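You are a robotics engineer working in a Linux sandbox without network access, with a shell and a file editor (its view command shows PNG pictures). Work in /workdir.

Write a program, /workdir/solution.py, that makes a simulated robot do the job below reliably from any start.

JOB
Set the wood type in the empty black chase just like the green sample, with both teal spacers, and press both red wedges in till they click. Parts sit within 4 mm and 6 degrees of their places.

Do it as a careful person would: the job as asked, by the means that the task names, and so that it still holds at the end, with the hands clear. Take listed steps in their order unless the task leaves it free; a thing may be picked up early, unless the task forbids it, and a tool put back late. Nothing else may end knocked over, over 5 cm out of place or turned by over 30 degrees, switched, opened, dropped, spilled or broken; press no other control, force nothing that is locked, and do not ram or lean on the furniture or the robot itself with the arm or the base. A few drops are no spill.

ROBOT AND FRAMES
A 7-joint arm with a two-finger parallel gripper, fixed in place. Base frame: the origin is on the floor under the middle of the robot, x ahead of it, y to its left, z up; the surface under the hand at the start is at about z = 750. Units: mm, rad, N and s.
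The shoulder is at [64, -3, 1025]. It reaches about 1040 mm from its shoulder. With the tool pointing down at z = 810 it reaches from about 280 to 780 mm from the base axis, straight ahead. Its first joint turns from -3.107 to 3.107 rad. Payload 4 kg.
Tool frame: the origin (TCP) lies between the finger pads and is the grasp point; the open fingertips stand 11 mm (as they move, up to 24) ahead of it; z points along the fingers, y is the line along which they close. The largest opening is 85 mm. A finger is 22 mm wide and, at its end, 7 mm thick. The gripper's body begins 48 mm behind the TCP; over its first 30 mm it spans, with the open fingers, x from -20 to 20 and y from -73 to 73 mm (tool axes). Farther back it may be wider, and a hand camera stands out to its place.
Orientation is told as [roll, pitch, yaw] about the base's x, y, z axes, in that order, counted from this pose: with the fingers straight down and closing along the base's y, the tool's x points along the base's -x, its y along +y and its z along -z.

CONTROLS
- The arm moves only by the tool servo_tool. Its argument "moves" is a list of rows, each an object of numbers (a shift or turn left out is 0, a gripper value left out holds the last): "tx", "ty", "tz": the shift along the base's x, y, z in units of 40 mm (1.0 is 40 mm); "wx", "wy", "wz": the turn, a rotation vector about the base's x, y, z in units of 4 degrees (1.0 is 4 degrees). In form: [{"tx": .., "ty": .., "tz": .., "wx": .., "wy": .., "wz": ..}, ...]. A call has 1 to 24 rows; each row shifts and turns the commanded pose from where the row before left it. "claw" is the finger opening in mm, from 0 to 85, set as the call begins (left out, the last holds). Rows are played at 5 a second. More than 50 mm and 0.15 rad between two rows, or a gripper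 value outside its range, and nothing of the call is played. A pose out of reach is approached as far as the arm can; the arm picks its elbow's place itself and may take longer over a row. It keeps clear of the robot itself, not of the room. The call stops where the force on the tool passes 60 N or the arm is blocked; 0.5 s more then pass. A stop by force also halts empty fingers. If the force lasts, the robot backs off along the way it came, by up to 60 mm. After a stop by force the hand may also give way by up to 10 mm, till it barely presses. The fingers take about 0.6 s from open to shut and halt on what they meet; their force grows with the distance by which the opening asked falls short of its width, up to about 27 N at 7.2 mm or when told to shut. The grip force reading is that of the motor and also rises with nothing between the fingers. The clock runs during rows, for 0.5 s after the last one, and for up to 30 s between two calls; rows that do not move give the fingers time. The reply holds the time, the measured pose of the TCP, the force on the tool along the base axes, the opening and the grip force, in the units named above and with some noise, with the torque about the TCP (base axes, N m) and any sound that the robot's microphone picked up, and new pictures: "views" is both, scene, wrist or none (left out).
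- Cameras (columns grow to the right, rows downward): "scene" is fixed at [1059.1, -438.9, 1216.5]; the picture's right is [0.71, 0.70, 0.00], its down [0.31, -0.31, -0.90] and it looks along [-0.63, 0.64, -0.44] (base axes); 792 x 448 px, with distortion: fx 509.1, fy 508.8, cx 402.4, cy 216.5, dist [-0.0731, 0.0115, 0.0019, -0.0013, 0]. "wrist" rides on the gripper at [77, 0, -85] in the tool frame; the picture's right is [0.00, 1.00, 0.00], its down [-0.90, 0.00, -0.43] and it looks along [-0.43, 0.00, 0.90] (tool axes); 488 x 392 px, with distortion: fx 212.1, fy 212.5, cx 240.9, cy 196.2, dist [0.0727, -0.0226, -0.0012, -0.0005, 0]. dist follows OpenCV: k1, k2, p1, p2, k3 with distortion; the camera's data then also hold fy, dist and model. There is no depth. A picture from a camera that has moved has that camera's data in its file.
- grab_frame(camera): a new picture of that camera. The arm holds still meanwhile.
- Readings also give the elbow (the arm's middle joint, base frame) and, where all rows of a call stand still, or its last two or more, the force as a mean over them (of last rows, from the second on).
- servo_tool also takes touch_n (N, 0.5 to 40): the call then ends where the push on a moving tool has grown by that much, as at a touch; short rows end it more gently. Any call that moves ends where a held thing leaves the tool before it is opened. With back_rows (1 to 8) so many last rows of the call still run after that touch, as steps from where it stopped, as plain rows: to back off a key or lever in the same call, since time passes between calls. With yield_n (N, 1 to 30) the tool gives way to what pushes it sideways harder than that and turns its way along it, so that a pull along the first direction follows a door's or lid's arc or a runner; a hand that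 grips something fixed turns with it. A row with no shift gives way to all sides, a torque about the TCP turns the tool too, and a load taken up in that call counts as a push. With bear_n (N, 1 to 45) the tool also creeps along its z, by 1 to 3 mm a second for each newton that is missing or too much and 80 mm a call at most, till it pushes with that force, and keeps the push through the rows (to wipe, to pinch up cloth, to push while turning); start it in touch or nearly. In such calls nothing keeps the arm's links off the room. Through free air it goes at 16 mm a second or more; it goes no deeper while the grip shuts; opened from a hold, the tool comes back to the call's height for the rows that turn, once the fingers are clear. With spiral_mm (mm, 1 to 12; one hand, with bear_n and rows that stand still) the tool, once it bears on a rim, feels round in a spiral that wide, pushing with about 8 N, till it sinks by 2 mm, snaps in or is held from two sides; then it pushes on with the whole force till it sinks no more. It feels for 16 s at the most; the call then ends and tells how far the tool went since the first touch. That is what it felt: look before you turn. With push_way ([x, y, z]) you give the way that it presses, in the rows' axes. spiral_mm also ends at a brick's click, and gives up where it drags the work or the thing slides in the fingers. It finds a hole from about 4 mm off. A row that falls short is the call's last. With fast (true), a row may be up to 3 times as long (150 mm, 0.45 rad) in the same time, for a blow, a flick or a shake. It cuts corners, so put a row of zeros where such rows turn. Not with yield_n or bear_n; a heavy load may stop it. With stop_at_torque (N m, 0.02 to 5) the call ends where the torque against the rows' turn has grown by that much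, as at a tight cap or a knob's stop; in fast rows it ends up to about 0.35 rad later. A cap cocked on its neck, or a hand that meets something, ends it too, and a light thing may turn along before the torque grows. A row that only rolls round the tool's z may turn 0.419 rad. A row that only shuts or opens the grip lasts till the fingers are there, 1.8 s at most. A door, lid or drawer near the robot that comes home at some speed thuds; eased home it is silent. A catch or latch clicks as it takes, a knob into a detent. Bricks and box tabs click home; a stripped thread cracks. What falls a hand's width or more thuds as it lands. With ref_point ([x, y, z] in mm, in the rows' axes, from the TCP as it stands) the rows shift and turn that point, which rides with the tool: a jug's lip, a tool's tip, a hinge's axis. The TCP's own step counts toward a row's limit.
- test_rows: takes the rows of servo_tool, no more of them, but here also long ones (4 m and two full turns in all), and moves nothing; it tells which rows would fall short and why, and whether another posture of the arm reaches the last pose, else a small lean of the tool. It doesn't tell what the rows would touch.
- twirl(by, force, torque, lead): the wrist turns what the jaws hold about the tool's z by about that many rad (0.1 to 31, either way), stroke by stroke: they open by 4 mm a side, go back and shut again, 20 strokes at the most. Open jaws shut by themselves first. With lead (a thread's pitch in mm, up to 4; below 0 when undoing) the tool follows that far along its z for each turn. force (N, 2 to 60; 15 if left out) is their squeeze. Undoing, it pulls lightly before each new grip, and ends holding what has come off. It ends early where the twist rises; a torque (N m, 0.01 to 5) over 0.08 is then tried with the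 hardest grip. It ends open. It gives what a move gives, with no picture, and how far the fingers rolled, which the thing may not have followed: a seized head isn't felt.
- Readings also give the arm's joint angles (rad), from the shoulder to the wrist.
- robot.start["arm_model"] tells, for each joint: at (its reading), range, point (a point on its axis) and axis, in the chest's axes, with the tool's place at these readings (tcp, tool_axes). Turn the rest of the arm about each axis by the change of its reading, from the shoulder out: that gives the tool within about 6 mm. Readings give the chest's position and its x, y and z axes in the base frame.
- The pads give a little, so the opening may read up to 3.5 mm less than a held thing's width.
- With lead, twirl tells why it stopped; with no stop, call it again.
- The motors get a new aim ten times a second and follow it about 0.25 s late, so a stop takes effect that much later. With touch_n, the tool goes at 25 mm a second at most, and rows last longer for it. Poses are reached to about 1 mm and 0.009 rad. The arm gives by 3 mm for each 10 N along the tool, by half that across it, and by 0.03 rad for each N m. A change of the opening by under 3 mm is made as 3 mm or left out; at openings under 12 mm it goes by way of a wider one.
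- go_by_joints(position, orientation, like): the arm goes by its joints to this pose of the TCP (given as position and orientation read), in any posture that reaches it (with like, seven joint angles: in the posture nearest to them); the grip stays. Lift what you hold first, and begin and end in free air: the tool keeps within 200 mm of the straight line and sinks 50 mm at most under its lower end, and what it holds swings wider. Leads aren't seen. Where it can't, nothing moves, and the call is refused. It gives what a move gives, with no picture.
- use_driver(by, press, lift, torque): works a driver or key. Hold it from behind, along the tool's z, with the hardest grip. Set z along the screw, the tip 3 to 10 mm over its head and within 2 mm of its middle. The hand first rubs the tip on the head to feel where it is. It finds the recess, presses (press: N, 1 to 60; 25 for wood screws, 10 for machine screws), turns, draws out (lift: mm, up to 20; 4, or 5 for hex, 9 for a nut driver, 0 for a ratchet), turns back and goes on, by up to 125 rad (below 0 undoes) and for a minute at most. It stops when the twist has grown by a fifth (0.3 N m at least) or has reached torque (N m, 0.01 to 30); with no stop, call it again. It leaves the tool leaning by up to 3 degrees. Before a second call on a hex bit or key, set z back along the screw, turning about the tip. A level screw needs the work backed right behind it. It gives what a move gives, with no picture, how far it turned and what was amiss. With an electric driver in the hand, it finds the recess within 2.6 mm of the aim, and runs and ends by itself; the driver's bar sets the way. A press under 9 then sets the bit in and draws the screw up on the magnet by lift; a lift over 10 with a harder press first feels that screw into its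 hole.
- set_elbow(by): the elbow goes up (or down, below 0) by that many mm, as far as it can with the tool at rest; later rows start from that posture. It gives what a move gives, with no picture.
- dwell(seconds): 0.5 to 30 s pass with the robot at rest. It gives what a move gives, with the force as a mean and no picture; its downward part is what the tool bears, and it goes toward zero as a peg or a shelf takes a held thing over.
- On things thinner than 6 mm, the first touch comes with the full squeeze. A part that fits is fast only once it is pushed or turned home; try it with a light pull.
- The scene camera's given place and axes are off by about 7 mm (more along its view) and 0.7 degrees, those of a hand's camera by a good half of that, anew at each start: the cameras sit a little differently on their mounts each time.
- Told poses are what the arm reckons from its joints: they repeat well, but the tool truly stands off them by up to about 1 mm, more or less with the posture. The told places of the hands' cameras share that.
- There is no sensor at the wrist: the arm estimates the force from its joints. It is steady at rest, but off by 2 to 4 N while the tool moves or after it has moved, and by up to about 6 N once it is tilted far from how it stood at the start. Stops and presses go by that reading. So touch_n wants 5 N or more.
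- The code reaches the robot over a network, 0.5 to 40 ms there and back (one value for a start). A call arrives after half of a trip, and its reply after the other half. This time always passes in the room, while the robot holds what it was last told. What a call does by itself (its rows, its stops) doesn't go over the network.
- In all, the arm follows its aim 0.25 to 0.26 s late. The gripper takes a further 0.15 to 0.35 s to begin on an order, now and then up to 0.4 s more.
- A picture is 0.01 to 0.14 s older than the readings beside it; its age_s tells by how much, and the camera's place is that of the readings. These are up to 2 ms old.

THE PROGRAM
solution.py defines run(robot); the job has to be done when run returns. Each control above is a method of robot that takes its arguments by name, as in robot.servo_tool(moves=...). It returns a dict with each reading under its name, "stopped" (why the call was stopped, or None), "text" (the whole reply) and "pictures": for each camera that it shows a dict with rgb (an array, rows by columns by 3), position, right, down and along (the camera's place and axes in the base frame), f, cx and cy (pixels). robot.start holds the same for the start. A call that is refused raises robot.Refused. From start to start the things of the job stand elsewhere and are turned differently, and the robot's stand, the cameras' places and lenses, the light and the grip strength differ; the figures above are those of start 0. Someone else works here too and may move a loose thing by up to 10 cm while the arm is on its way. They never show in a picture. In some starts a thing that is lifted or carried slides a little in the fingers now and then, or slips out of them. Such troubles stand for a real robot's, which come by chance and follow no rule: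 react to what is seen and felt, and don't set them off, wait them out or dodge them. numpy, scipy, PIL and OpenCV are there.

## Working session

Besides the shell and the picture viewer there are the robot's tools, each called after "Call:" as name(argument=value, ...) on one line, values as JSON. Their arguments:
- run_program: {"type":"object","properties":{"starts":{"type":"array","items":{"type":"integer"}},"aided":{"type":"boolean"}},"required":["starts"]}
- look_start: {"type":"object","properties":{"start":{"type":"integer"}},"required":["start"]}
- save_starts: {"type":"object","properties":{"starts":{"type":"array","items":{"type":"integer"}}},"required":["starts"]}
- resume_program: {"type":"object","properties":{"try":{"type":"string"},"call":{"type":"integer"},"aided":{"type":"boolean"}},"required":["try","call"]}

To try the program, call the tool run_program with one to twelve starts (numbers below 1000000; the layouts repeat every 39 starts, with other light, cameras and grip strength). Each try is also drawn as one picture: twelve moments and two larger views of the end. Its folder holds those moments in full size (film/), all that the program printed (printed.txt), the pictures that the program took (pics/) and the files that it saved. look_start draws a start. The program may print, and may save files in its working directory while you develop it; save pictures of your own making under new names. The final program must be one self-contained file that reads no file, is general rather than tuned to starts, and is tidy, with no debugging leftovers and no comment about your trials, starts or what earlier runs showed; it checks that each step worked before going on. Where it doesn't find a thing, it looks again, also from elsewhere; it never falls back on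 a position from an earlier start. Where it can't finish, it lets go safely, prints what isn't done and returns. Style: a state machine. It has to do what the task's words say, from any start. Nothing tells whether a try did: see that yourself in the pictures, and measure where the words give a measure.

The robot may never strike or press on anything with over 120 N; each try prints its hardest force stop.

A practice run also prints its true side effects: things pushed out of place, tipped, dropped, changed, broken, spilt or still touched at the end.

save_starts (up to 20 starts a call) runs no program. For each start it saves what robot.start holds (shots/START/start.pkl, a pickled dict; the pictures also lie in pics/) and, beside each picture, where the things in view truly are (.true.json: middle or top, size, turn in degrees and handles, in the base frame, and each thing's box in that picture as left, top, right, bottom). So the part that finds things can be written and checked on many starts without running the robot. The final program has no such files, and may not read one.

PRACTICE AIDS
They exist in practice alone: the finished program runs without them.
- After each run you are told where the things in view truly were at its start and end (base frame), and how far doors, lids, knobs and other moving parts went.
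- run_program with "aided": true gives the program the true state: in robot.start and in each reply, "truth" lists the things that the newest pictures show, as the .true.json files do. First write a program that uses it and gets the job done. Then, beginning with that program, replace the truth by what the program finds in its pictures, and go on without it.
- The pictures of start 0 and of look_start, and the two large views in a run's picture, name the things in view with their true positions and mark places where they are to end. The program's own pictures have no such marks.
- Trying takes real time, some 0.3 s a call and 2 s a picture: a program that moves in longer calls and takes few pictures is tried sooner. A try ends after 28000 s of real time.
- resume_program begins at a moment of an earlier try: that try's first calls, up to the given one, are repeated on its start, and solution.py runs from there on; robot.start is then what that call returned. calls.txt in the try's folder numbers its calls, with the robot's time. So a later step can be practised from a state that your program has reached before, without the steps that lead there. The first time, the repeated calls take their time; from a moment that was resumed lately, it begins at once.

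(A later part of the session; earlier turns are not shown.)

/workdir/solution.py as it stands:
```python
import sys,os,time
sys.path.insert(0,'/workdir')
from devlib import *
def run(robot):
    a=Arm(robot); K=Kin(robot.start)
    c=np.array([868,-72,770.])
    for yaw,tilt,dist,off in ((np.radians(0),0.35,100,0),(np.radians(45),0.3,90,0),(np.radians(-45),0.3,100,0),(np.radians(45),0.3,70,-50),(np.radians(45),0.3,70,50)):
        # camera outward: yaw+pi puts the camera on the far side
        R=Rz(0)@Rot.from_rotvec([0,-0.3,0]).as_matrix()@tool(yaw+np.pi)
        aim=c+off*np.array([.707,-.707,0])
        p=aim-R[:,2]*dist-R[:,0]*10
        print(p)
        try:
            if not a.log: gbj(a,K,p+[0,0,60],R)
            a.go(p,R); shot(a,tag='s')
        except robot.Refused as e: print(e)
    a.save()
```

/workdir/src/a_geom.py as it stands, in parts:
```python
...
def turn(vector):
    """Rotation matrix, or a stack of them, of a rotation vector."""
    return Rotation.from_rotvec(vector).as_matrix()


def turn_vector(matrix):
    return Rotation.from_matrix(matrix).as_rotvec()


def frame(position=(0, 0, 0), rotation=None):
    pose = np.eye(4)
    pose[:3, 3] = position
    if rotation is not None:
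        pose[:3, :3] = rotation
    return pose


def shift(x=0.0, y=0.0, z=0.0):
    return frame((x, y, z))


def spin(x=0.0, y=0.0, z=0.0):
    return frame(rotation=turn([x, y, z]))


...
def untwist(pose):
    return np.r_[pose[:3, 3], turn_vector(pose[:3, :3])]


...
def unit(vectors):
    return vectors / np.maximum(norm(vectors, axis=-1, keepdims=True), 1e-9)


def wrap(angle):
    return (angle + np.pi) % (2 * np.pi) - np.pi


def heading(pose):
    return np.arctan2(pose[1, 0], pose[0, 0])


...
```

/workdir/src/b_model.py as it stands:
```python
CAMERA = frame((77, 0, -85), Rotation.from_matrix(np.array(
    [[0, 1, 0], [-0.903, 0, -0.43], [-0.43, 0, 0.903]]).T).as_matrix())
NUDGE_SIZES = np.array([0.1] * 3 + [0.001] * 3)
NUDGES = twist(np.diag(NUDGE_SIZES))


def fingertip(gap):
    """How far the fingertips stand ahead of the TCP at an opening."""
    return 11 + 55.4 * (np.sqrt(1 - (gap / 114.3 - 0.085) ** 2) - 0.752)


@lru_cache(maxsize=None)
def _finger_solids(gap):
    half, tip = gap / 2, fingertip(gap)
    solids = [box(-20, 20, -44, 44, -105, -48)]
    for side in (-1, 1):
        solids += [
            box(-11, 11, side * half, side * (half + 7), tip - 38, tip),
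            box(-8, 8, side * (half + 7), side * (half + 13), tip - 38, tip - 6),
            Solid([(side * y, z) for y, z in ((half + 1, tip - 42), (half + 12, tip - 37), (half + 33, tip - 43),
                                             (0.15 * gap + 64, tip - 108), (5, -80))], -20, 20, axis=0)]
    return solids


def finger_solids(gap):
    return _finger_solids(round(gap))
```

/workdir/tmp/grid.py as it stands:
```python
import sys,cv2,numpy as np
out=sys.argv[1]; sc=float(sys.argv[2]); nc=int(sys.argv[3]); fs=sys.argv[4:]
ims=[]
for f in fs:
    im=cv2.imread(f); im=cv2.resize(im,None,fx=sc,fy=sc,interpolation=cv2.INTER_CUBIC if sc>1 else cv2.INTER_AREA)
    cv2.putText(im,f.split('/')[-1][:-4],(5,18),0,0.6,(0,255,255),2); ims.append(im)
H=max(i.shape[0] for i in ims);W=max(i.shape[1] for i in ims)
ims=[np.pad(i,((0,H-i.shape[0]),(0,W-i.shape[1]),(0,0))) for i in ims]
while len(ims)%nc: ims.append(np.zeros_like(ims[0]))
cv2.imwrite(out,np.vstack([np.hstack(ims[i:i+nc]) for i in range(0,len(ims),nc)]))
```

```bash
cd /workdir; cat > src/e_arm.py <<'EOF'
# ---------------------------------------------------------------- the arm

class Trouble(Exception):
    """A step did not go as planned."""


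class Arm:
    """Moves the tool through poses, and keeps the latest readings."""

    def __init__(self, robot):
        self.robot = robot
        self.read(robot.start)
        model = robot.start["arm_model"]
        joints = np.array(model["point"], float)
        self.shoulder = (np.r_[joints[0, :2], joints[1, 2]] @ np.array(robot.start["chest axes"])
                         + robot.start["chest position"])
        self.upper, self.fore = norm(joints[3] - joints[1]), norm(joints[5] - joints[3])
        self.hand = norm(model["tcp"] - joints[5])

    def read(self, reply):
        rotation = Rotation.from_euler("xyz", reply["orientation"]).as_matrix()
        self.pose = frame(reply["position"], rotation) @ DOWN
        self.gap = reply["finger_gap"]
        self.force = np.array(reply.get("mean force", reply["contact_force"]), float)
        self.joints = np.array(reply["joint angles"])
        self.stopped = reply["stopped"]
        self.clicked = "click" in reply["text"].lower()

    def azimuth(self, point):
        return np.arctan2(point[1] - self.shoulder[1], point[0] - self.shoulder[0])

    def compose(self, position, lean, roll):
        """Tool pose; at a roll of zero the camera is on the side away from the robot."""
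        yaw = self.azimuth(position) + roll - np.pi
        return frame(position, turn(lean) @ turn([0, 0, yaw])) @ DOWN

    def decompose(self, pose):
        """Position, lean and roll of a tool pose."""
        lean = unit(np.cross(-UP, pose[:3, 2])) * np.arccos(np.clip(-pose[2, 2], -1, 1))
        yaw = heading(spin(*-lean) @ pose @ DOWN)
        return pose[:3, 3], lean, wrap(yaw - self.azimuth(pose[:3, 3]) + np.pi)

    def strain(self, pose):
        """Zero for an easy pose, up to 1 near the arm's limits, and more beyond them."""
        wrist = pose[:3, 3] - self.hand * pose[:3, 2] - self.shoulder
        distance, ahead = norm(wrist), unit(wrist)
        cosine = min((self.upper ** 2 + distance ** 2 - self.fore ** 2)
                     / (2 * self.upper * distance), 1)
        side = unit(np.cross(UP, ahead))
        elbow = self.upper * (cosine * ahead + np.sqrt(1 - cosine ** 2) * np.cross(ahead, side))
        forearm = unit(wrist - elbow)
        hinge = unit(np.cross(forearm, pose[:3, 2]))
        bend, swing, roll = np.arccos(np.clip(
            [forearm @ pose[:3, 2], side @ hinge, -hinge @ pose[:3, 1]], -1, 1))
        roll = max(roll, abs(self.decompose(pose)[2]))
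        return max(0, 1 - (self.upper + self.fore - 7 - distance) / 25, (bend - 1.7) / 0.25,
                   (0.45 - bend) / 0.25, (swing - 1.1) / 0.4, (roll - 2.3) / 0.5)

    def call(self, rows, **options):
        for first in range(0, len(rows), 24):
            moves = [dict(zip(("tx", "ty", "tz", "wx", "wy", "wz"), (row / ROW_UNITS).tolist()))
                     for row in rows[first:first + 24]]
            self.read(self.robot.servo_tool(moves=moves, **options))
            if self.stopped:
                break

    def rows(self, targets, step):
        """Rows through the targets, each moved to the nearest place where the arm can stand."""
        rows, last = [], self.pose
        for target in targets:
            steps = np.rint(LATTICE.T @ (target[:3, 3] - self.pose[:3, 3]))
            target = frame(self.pose[:3, 3] + LATTICE @ steps, target[:3, :3])
            ends = self.decompose(last), self.decompose(target)
            way, lean, roll = (norm(b - a) for a, b in zip(*ends))
            count = int(max(way / step, (lean + roll + way / 300) / min(0.13, step / 80))) + 1
            for part in np.arange(1, count + 1) / count:
                pose = self.compose(*(a + (b - a) * part for a, b in zip(*ends)))
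                rows.append(np.r_[pose[:3, 3] - last[:3, 3],
                                  turn_vector(pose[:3, :3] @ last[:3, :3].T)])
                last = pose
            rows += [np.zeros(6)] * 2
        return rows

    def move(self, *targets, step=35.0, **options):
        self.call(self.rows(targets, step), **options)
        if self.stopped or norm(self.pose[:3, 3] - targets[-1][:3, 3]) > 12:
            raise Trouble(f"the arm did not get there ({self.stopped})")

    def feel(self, *targets, step=4.0, push=6.0):
        """Move gently; tells whether a touch ended the move."""
        self.call(self.rows(targets, step), touch_n=push)
        touched = bool(self.stopped)
        if touched:
            self.call([np.zeros(6)])
        return touched

    def rise(self, height, step=12.0):
        """Go straight up till the TCP is at least that high."""
        if height > self.pose[2, 3] + 0.5:
            self.call(self.rows([shift(z=height - self.pose[2, 3]) @ self.pose], step))

    def set_gap(self, gap):
        self.call([np.zeros(6)] * 3, claw=float(gap))

    def lift_elbow(self):
        if abs(self.joints[2]) > 0.6:
            self.read(self.robot.set_elbow(by=200))

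    def picture(self):
        return self.robot.grab_frame(camera="wrist")["pictures"]["wrist"]
EOF
python - <<'EOF'
s=open('/workdir/src/b_model.py').read()
s="""# ---------------------------------------------------------------- the hand

UP = np.array([0.0, 0.0, 1.0])
DOWN = np.diag([-1.0, 1.0, -1.0, 1.0])      # the tool's axes with the fingers straight down
ROW_UNITS = np.array([40.0] * 3 + [np.radians(4)] * 3)
LATTICE = turn([0, 0, np.pi / 4])           # the arm stands at whole millimetres along these axes
"""+s
open('/workdir/src/b_model.py','w').write(s)
EOF
cat > build.sh <<'EOF'
#!/bin/bash
# build.sh out parts...
out=$1; shift
python - "$out" "$@" <<'PY'
import sys
open(sys.argv[1],'w').write('\n\n\n'.join(open(f'/workdir/src/{p}.py').read().strip('\n') for p in sys.argv[2:])+'\n')
PY
EOF
chmod +x build.sh
cat > src/x_survey.py <<'EOF'
def run(robot):
    arm=Arm(robot); print(arm.shoulder,arm.upper,arm.fore,arm.hand,arm.decompose(arm.pose))
    azs=np.radians([-12,10,32,54,76,98])
    stops=[(a,560) for a in azs]+[(a,380) for a in np.radians([95,62,28,-5])]
    for a,r in stops:
        way=np.array([np.cos(a),np.sin(a),0])
        R=arm.compose(arm.shoulder+way*r,0.43*np.cross(way,UP),0)
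        cam=R@CAMERA
        pose=shift(*(np.r_[(arm.shoulder+way*r)[:2],1035]-cam[:3,3]))@R
        arm.move(pose); 
        print(a,r,arm.pose[:3,3],round(arm.strain(pose),2),arm.joints,untwist(inv(pose)@arm.pose).round(3))
        arm.lift_elbow()
        arm.picture()
EOF
./build.sh solution.py head a_geom b_model c_view d_things e_arm x_survey
```

```text
(no output)
```

Call:
run_program(starts=[30,56,67])

```text
start 30: the program ran to its end; ended at 28 s after 21 calls; force stops 0; side effects: none; picture: runs/011_start30/film.png
truly, at the start (base frame, mm): black chase middle [562.0, 271.0, 758.0], turned -43.0 degrees; letter d block middle [331.0, 573.0, 762.0], turned -5.0 degrees; letter g block middle [588.0, 367.0, 762.0], turned -131.0 degrees; letter s block middle [319.0, 325.0, 762.0], turned -106.0 degrees; letter a block middle [271.0, 414.0, 762.0], turned 22.0 degrees; letter n block middle [465.0, 457.0, 762.0], turned -133.0 degrees; letter e block middle [402.0, 374.0, 762.0], turned 133.0 degrees; letter r block middle [500.0, 156.0, 762.0], turned 122.0 degrees; spacing block middle [578.0, 80.0, 760.0], turned -16.0 degrees; spacing stick middle [699.0, -24.0, 760.0], turned 159.0 degrees; red wedge middle [794.0, 91.0, 756.0], turned 90.0 degrees; red wedge middle [714.0, 120.0, 756.0], turned -177.0 degrees; green sample chase middle [903.0, -37.0, 776.0], turned -45.0 degrees
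truly, at the end (base frame, mm): black chase middle [562.0, 271.0, 758.0], turned -43.0 degrees; letter d block middle [331.0, 573.0, 762.0], turned -5.0 degrees; letter g block middle [588.0, 367.0, 762.0], turned -131.0 degrees; letter s block middle [319.0, 325.0, 762.0], turned -106.0 degrees; letter a block middle [271.0, 414.0, 762.0], turned 22.0 degrees; letter n block middle [465.0, 457.0, 762.0], turned -133.0 degrees; letter e block middle [402.0, 374.0, 762.0], turned 133.0 degrees; letter r block middle [500.0, 156.0, 762.0], turned 122.0 degrees; spacing block middle [578.0, 80.0, 760.0], turned -16.0 degrees; spacing stick middle [699.0, -24.0, 760.0], turned 159.0 degrees; red wedge middle [794.0, 91.0, 756.0], turned 90.0 degrees; red wedge middle [714.0, 120.0, 756.0], turned -177.0 degrees
truly, parts that move: left table drawer slides from 0 (shut) to 320 (open) mm: 0 at the start, 0 to 0 on the way, 0 at the end
[ 6.0200e+01 -7.6000e-02  1.0247e+03] 420.78029896847596 314.43851545254444 309.5002584813137 (array([529.3, -67. , 999.2]), array([ 0., -0.,  0.]), np.float64(-2.999884220565521))
-0.20943951023931956 560 [ 575.1 -110.9  924. ] 0.11 [-0.199  0.394  0.019  1.902 -0.016  0.412  0.019] [ 4.500e-01  1.349e+00  2.009e+00 -4.000e-03  4.000e-03 -2.000e-03]
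0.17453292519943295 560 [578.9  91.5 925.6] 0.11 [ 0.113  0.398 -0.073  1.887  0.058  0.435 -0.049] [ 1.146 -0.113  0.568  0.004 -0.006  0.002]
0.5585053606381855 560 [504.7 278.  925.7] 0.11 [ 0.445  0.394 -0.148  1.901  0.15   0.422 -0.134] [-1.    -0.273 -0.526  0.     0.001 -0.   ]
0.9424777960769379 560 [369.2 425.1 925.9] 0.11 [ 0.764  0.407 -0.232  1.888  0.234  0.438 -0.206] [ 0.251  0.074 -0.172  0.001 -0.003 -0.002]
1.3264502315156905 560 [186.7 509.3 925.7] 0.11 [ 1.103  0.408 -0.302  1.899  0.325  0.431 -0.3  ] [-0.516 -0.487 -0.304 -0.004  0.004  0.004]
1.710422666954443 560 [-12.2 520.3 925.9] 0.11 [ 1.41   0.424 -0.398  1.89   0.4    0.452 -0.351] [ 0.058  0.727 -0.261  0.003  0.001 -0.006]
1.6580627893946132 380 [ 30.3 343.3 925.8] 0.68 [ 1.096  0.047 -0.571  2.393  0.105  0.279 -0.099] [-0.631  0.141 -0.467 -0.001  0.003  0.003]
1.0821041362364843 380 [223.2 304.5 925.9] 0.68 [ 0.757  0.038 -0.316  2.393  0.012  0.284  0.007] [ 0.113  0.931 -0.235  0.004 -0.002 -0.005]
0.4886921905584123 380 [365.3 162.4 925.7] 0.68 [ 0.456  0.028 -0.033  2.403  0.014  0.278 -0.017] [ 0.227 -0.222  0.037 -0.004  0.001  0.005]
-0.08726646259971647 380 [404.6 -30.6 925.8] 0.68 [ 0.143  0.023  0.246  2.407 -0.045  0.288  0.052] [ 0.345  0.391 -0.019  0.003 -0.004  0.003]

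start 56: the program ran to its end; ended at 29 s after 21 calls; force stops 0; side effects: none; picture: runs/011_start56/film.png
truly, at the start (base frame, mm): black chase middle [641.0, 348.0, 758.0], turned -52.0 degrees; letter d block middle [399.0, 347.0, 762.0], turned -95.0 degrees; letter g block middle [290.0, 579.0, 762.0], turned -38.0 degrees; letter s block middle [545.0, 196.0, 762.0], turned -17.0 degrees; letter a block middle [451.0, 399.0, 762.0], turned -128.0 degrees; letter n block middle [354.0, 485.0, 762.0], turned -125.0 degrees; letter e block middle [232.0, 518.0, 762.0], turned 43.0 degrees; letter r block middle [448.0, 562.0, 762.0], turned -104.0 degrees; spacing block middle [677.0, 100.0, 760.0], turned 110.0 degrees; spacing stick middle [769.0, 63.0, 760.0], turned -122.0 degrees; red wedge middle [764.0, 243.0, 756.0], turned 31.0 degrees; red wedge middle [852.0, 185.0, 756.0], turned 32.0 degrees
truly, at the end (base frame, mm): black chase middle [641.0, 348.0, 758.0], turned -52.0 degrees; letter d block middle [399.0, 347.0, 762.0], turned -95.0 degrees; letter g block middle [290.0, 579.0, 762.0], turned -38.0 degrees; letter s block middle [545.0, 196.0, 762.0], turned -17.0 degrees; letter a block middle [451.0, 399.0, 762.0], turned -128.0 degrees; letter n block middle [354.0, 485.0, 762.0], turned -125.0 degrees; letter e block middle [232.0, 518.0, 762.0], turned 43.0 degrees; letter r block middle [448.0, 562.0, 762.0], turned -104.0 degrees; spacing block middle [677.0, 100.0, 760.0], turned 110.0 degrees; spacing stick middle [769.0, 63.0, 760.0], turned -122.0 degrees; red wedge middle [764.0, 243.0, 756.0], turned 31.0 degrees; red wedge middle [852.0, 185.0, 756.0], turned 32.0 degrees
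truly, parts that move: left table drawer slides from 0 (shut) to 320 (open) mm: 0 at the start, 0 to 0 on the way, 0 at the end
[6.0000e+01 2.4000e-02 1.0249e+03] 420.795603589201 314.4310576263102 309.5001453957655 (array([ 383.2,  184. , 1044.6]), array([ 0., -0.,  0.]), np.float64(2.624103474548493))
-0.20943951023931956 560 [ 574.6 -109.9  926.1] 0.11 [-0.115  0.389  0.134  1.899 -0.147  0.433  0.141] [ 0.888  0.531 -0.1    0.003 -0.002 -0.002]
0.17453292519943295 560 [577.5  91.1 925.5] 0.11 [ 0.211  0.387  0.051  1.906 -0.049  0.415  0.045] [-0.049  0.171  0.13  -0.003  0.005  0.002]
0.5585053606381855 560 [506.2 278.5 925.5] 0.11 [ 0.524  0.393 -0.042  1.897  0.038  0.424 -0.035] [ 0.42   0.289  0.345  0.001 -0.001  0.002]
0.9424777960769379 560 [368.7 425.8 925.6] 0.11 [ 0.85   0.398 -0.124  1.89   0.134  0.433 -0.122] [ 0.407 -0.521  0.229 -0.004 -0.004 -0.   ]
1.3264502315156905 560 [186.6 509.6 925.3] 0.11 [ 1.164  0.403 -0.215  1.895  0.223  0.428 -0.199] [-0.484 -0.438  0.151 -0.001  0.001 -0.002]
1.710422666954443 560 [-13.2 520.3 925.2] 0.11 [ 1.485  0.412 -0.3    1.89   0.311  0.442 -0.283] [-0.222 -0.079  0.381 -0.002 -0.002  0.003]
1.6580627893946132 380 [ 29.7 344.1 926. ] 0.68 [ 1.196  0.042 -0.463  2.396  0.047  0.274 -0.033] [ 0.118 -0.197 -0.343  0.005  0.005 -0.003]
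1.0821041362364843 380 [222.  304.  925.5] 0.68 [ 0.876  0.035 -0.202  2.396  0.016  0.288 -0.007] [-0.962  0.329 -0.288  0.001 -0.006 -0.001]
0.4886921905584123 380 [365.5 162.9 926. ] 0.68 [ 0.565  0.024  0.077  2.409  0.009  0.274 -0.012] [ 0.844 -0.387 -0.01  -0.004  0.005  0.005]
-0.08726646259971647 380 [404.2 -30.4 925.6] 0.68 [ 0.248  0.021  0.353  2.41  -0.054  0.286  0.072] [ 0.073  0.309  0.076  0.001 -0.004 -0.006]

start 67: the program ran to its end; ended at 30 s after 21 calls; force stops 0; side effects: none; picture: runs/011_start67/film.png
truly, at the start (base frame, mm): black chase middle [377.0, 476.0, 758.0], turned -46.0 degrees; letter d block middle [110.0, 755.0, 762.0], turned -60.0 degrees; letter g block middle [129.0, 588.0, 762.0], turned -133.0 degrees; letter s block middle [442.0, 536.0, 762.0], turned 30.0 degrees; letter a block middle [221.0, 593.0, 762.0], turned -44.0 degrees; letter n block middle [174.0, 525.0, 762.0], turned 142.0 degrees; letter e block middle [239.0, 455.0, 762.0], turned 42.0 degrees; letter r block middle [400.0, 296.0, 762.0], turned 39.0 degrees; spacing block middle [530.0, 481.0, 760.0], turned -125.0 degrees; spacing stick middle [621.0, 365.0, 760.0], turned -47.0 degrees; red wedge middle [546.0, 222.0, 756.0], turned 127.0 degrees; red wedge middle [511.0, 159.0, 756.0], turned -44.0 degrees
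truly, at the end (base frame, mm): black chase middle [377.0, 476.0, 758.0], turned -46.0 degrees; letter d block middle [110.0, 755.0, 762.0], turned -60.0 degrees; letter g block middle [129.0, 588.0, 762.0], turned -133.0 degrees; letter s block middle [442.0, 536.0, 762.0], turned 30.0 degrees; letter a block middle [221.0, 593.0, 762.0], turned -44.0 degrees; letter n block middle [174.0, 525.0, 762.0], turned 142.0 degrees; letter e block middle [239.0, 455.0, 762.0], turned 42.0 degrees; letter r block middle [400.0, 296.0, 762.0], turned 39.0 degrees; spacing block middle [530.0, 481.0, 760.0], turned -125.0 degrees; spacing stick middle [621.0, 365.0, 760.0], turned -47.0 degrees; red wedge middle [546.0, 222.0, 756.0], turned 127.0 degrees; red wedge middle [511.0, 159.0, 756.0], turned -44.0 degrees; green sample chase middle [726.0, 140.0, 776.0], turned -45.0 degrees
truly, parts that move: right table drawer slides from 0 (shut) to 320 (open) mm: 0 at the start, 0 to 0 on the way, 0 at the end; left table drawer slides from 0 (shut) to 320 (open) mm: 0 at the start, 0 to 0 on the way, 0 at the end
[5.9900e+01 1.2400e-01 1.0249e+03] 420.8316290394533 314.4147897284732 309.50008077543373 (array([ 402.5,  222.3, 1087.4]), array([ 0., -0.,  0.]), np.float64(2.5682728428779757))
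-0.20943951023931956 560 [ 575.9 -110.6  924.4] 0.11 [-0.113  0.394  0.136  1.899 -0.141  0.426  0.131] [ 1.575e+00  1.022e+00  2.085e+00 -1.000e-03 -1.000e-03  3.000e-03]
0.17453292519943295 560 [576.9  91.7 924.4] 0.11 [ 0.199  0.391  0.04   1.902 -0.054  0.421  0.052] [-0.876 -0.409  0.961  0.004 -0.001  0.002]
0.5585053606381855 560 [505.6 278.4 925.4] 0.11 [ 0.529  0.391 -0.038  1.899  0.045  0.421 -0.042] [-0.104  0.194  0.215 -0.003  0.001  0.002]
0.9424777960769379 560 [368.5 426.3 925.5] 0.11 [ 0.85   0.398 -0.126  1.895  0.136  0.424 -0.12 ] [ 0.606 -0.837  0.431 -0.003  0.001 -0.005]
1.3264502315156905 560 [187.2 509.5 925.5] 0.11 [ 1.161  0.403 -0.218  1.894  0.218  0.433 -0.197] [-0.423  0.289 -0.041  0.    -0.002  0.004]
1.710422666954443 560 [-13.2 519.6 925.2] 0.11 [ 1.503  0.408 -0.272  1.895  0.271  0.431 -0.239] [-0.955 -0.092  0.045  0.003  0.001 -0.002]
1.6580627893946132 380 [ 29.6 344.3 925.6] 0.68 [ 1.25   0.042 -0.407  2.395  0.035  0.278 -0.019] [ 0.041 -0.188  0.062  0.005  0.001 -0.007]
1.0821041362364843 380 [221.7 304.7 925.4] 0.68 [ 0.93   0.031 -0.15   2.403  0.012  0.276 -0.01 ] [-0.607 -0.129 -0.016  0.001  0.001  0.003]
0.4886921905584123 380 [365.  163.  925.4] 0.68 [ 0.621  0.026  0.129  2.409  0.023  0.278 -0.028] [ 0.272 -0.575  0.388 -0.008  0.001  0.002]
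-0.08726646259971647 380 [403.8 -30.7 925.3] 0.68 [ 0.295  0.019  0.403  2.417 -0.065  0.279  0.079] [-0.292  0.734  0.239  0.002 -0.001  0.   ]
```

```bash
cd /workdir; python tmp/grid.py tmp/a.png 0.8 5 $(ls runs/011_start56/pics/*wrist.png | tail -10) $(ls runs/011_start67/pics/*wrist.png | tail -10)
```

```text
(no output)
```

View /workdir/tmp/a.png

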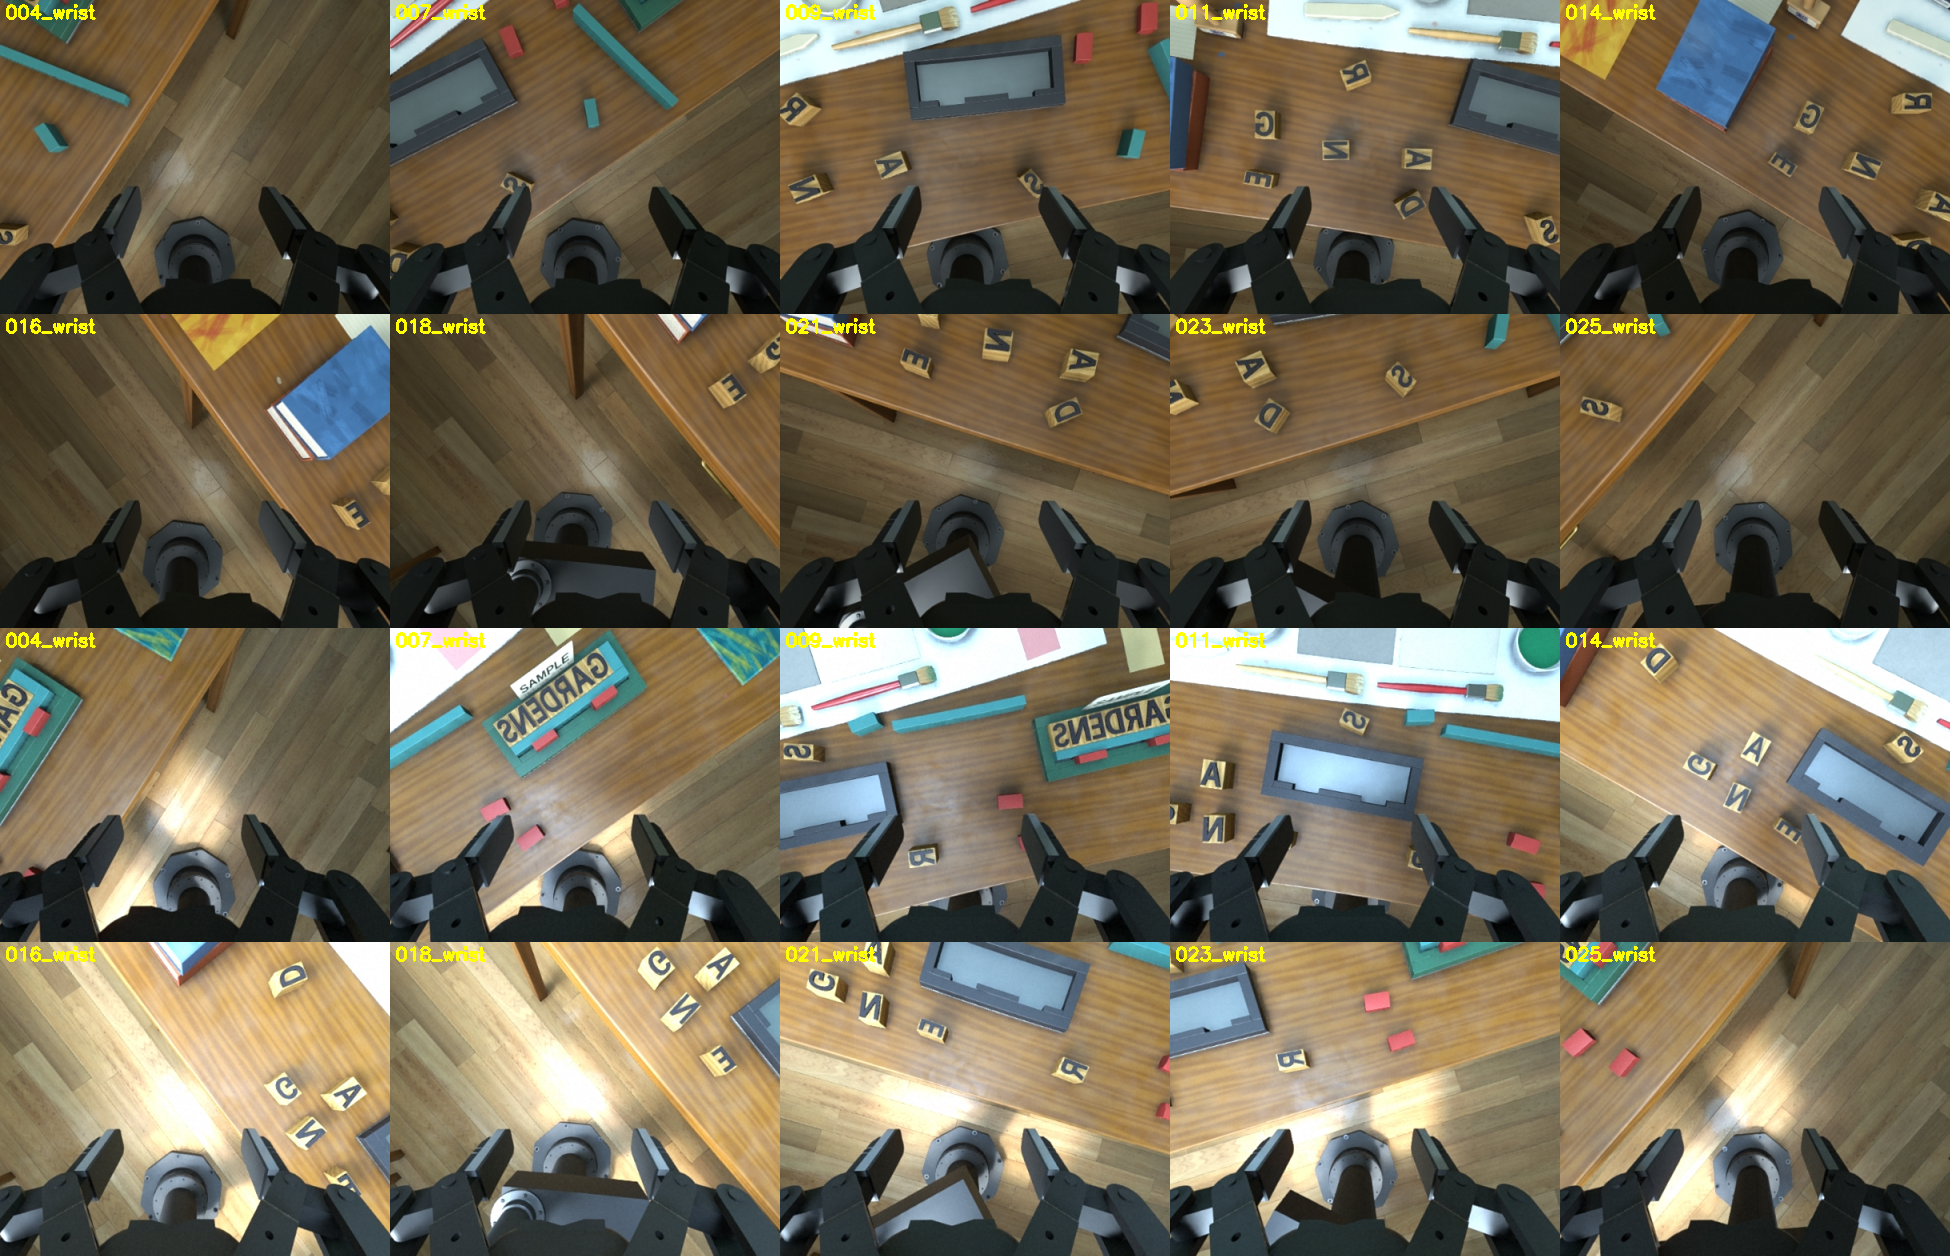

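```bash
cd /workdir; cat > src/x_survey.py <<'EOF'
def run(robot):
    arm=Arm(robot)
    stops=[(a,700) for a in np.radians([-10,8,26,44,62,80])]+[(a,480) for a in np.radians([86,58,30,2])]
    for a,r in stops:
        way=np.array([np.cos(a),np.sin(a),0])
        R=arm.compose(arm.shoulder+way*r,0.4*np.cross(way,UP),0)
        cam=R@CAMERA
        pose=shift(*(np.r_[(arm.shoulder+way*r)[:2],1035]-cam[:3,3]))@R
        arm.move(pose); 
        arm.lift_elbow()
        arm.picture()
EOF
./build.sh solution.py head a_geom b_model c_view d_things e_arm x_survey
```

```text
(no output)
```

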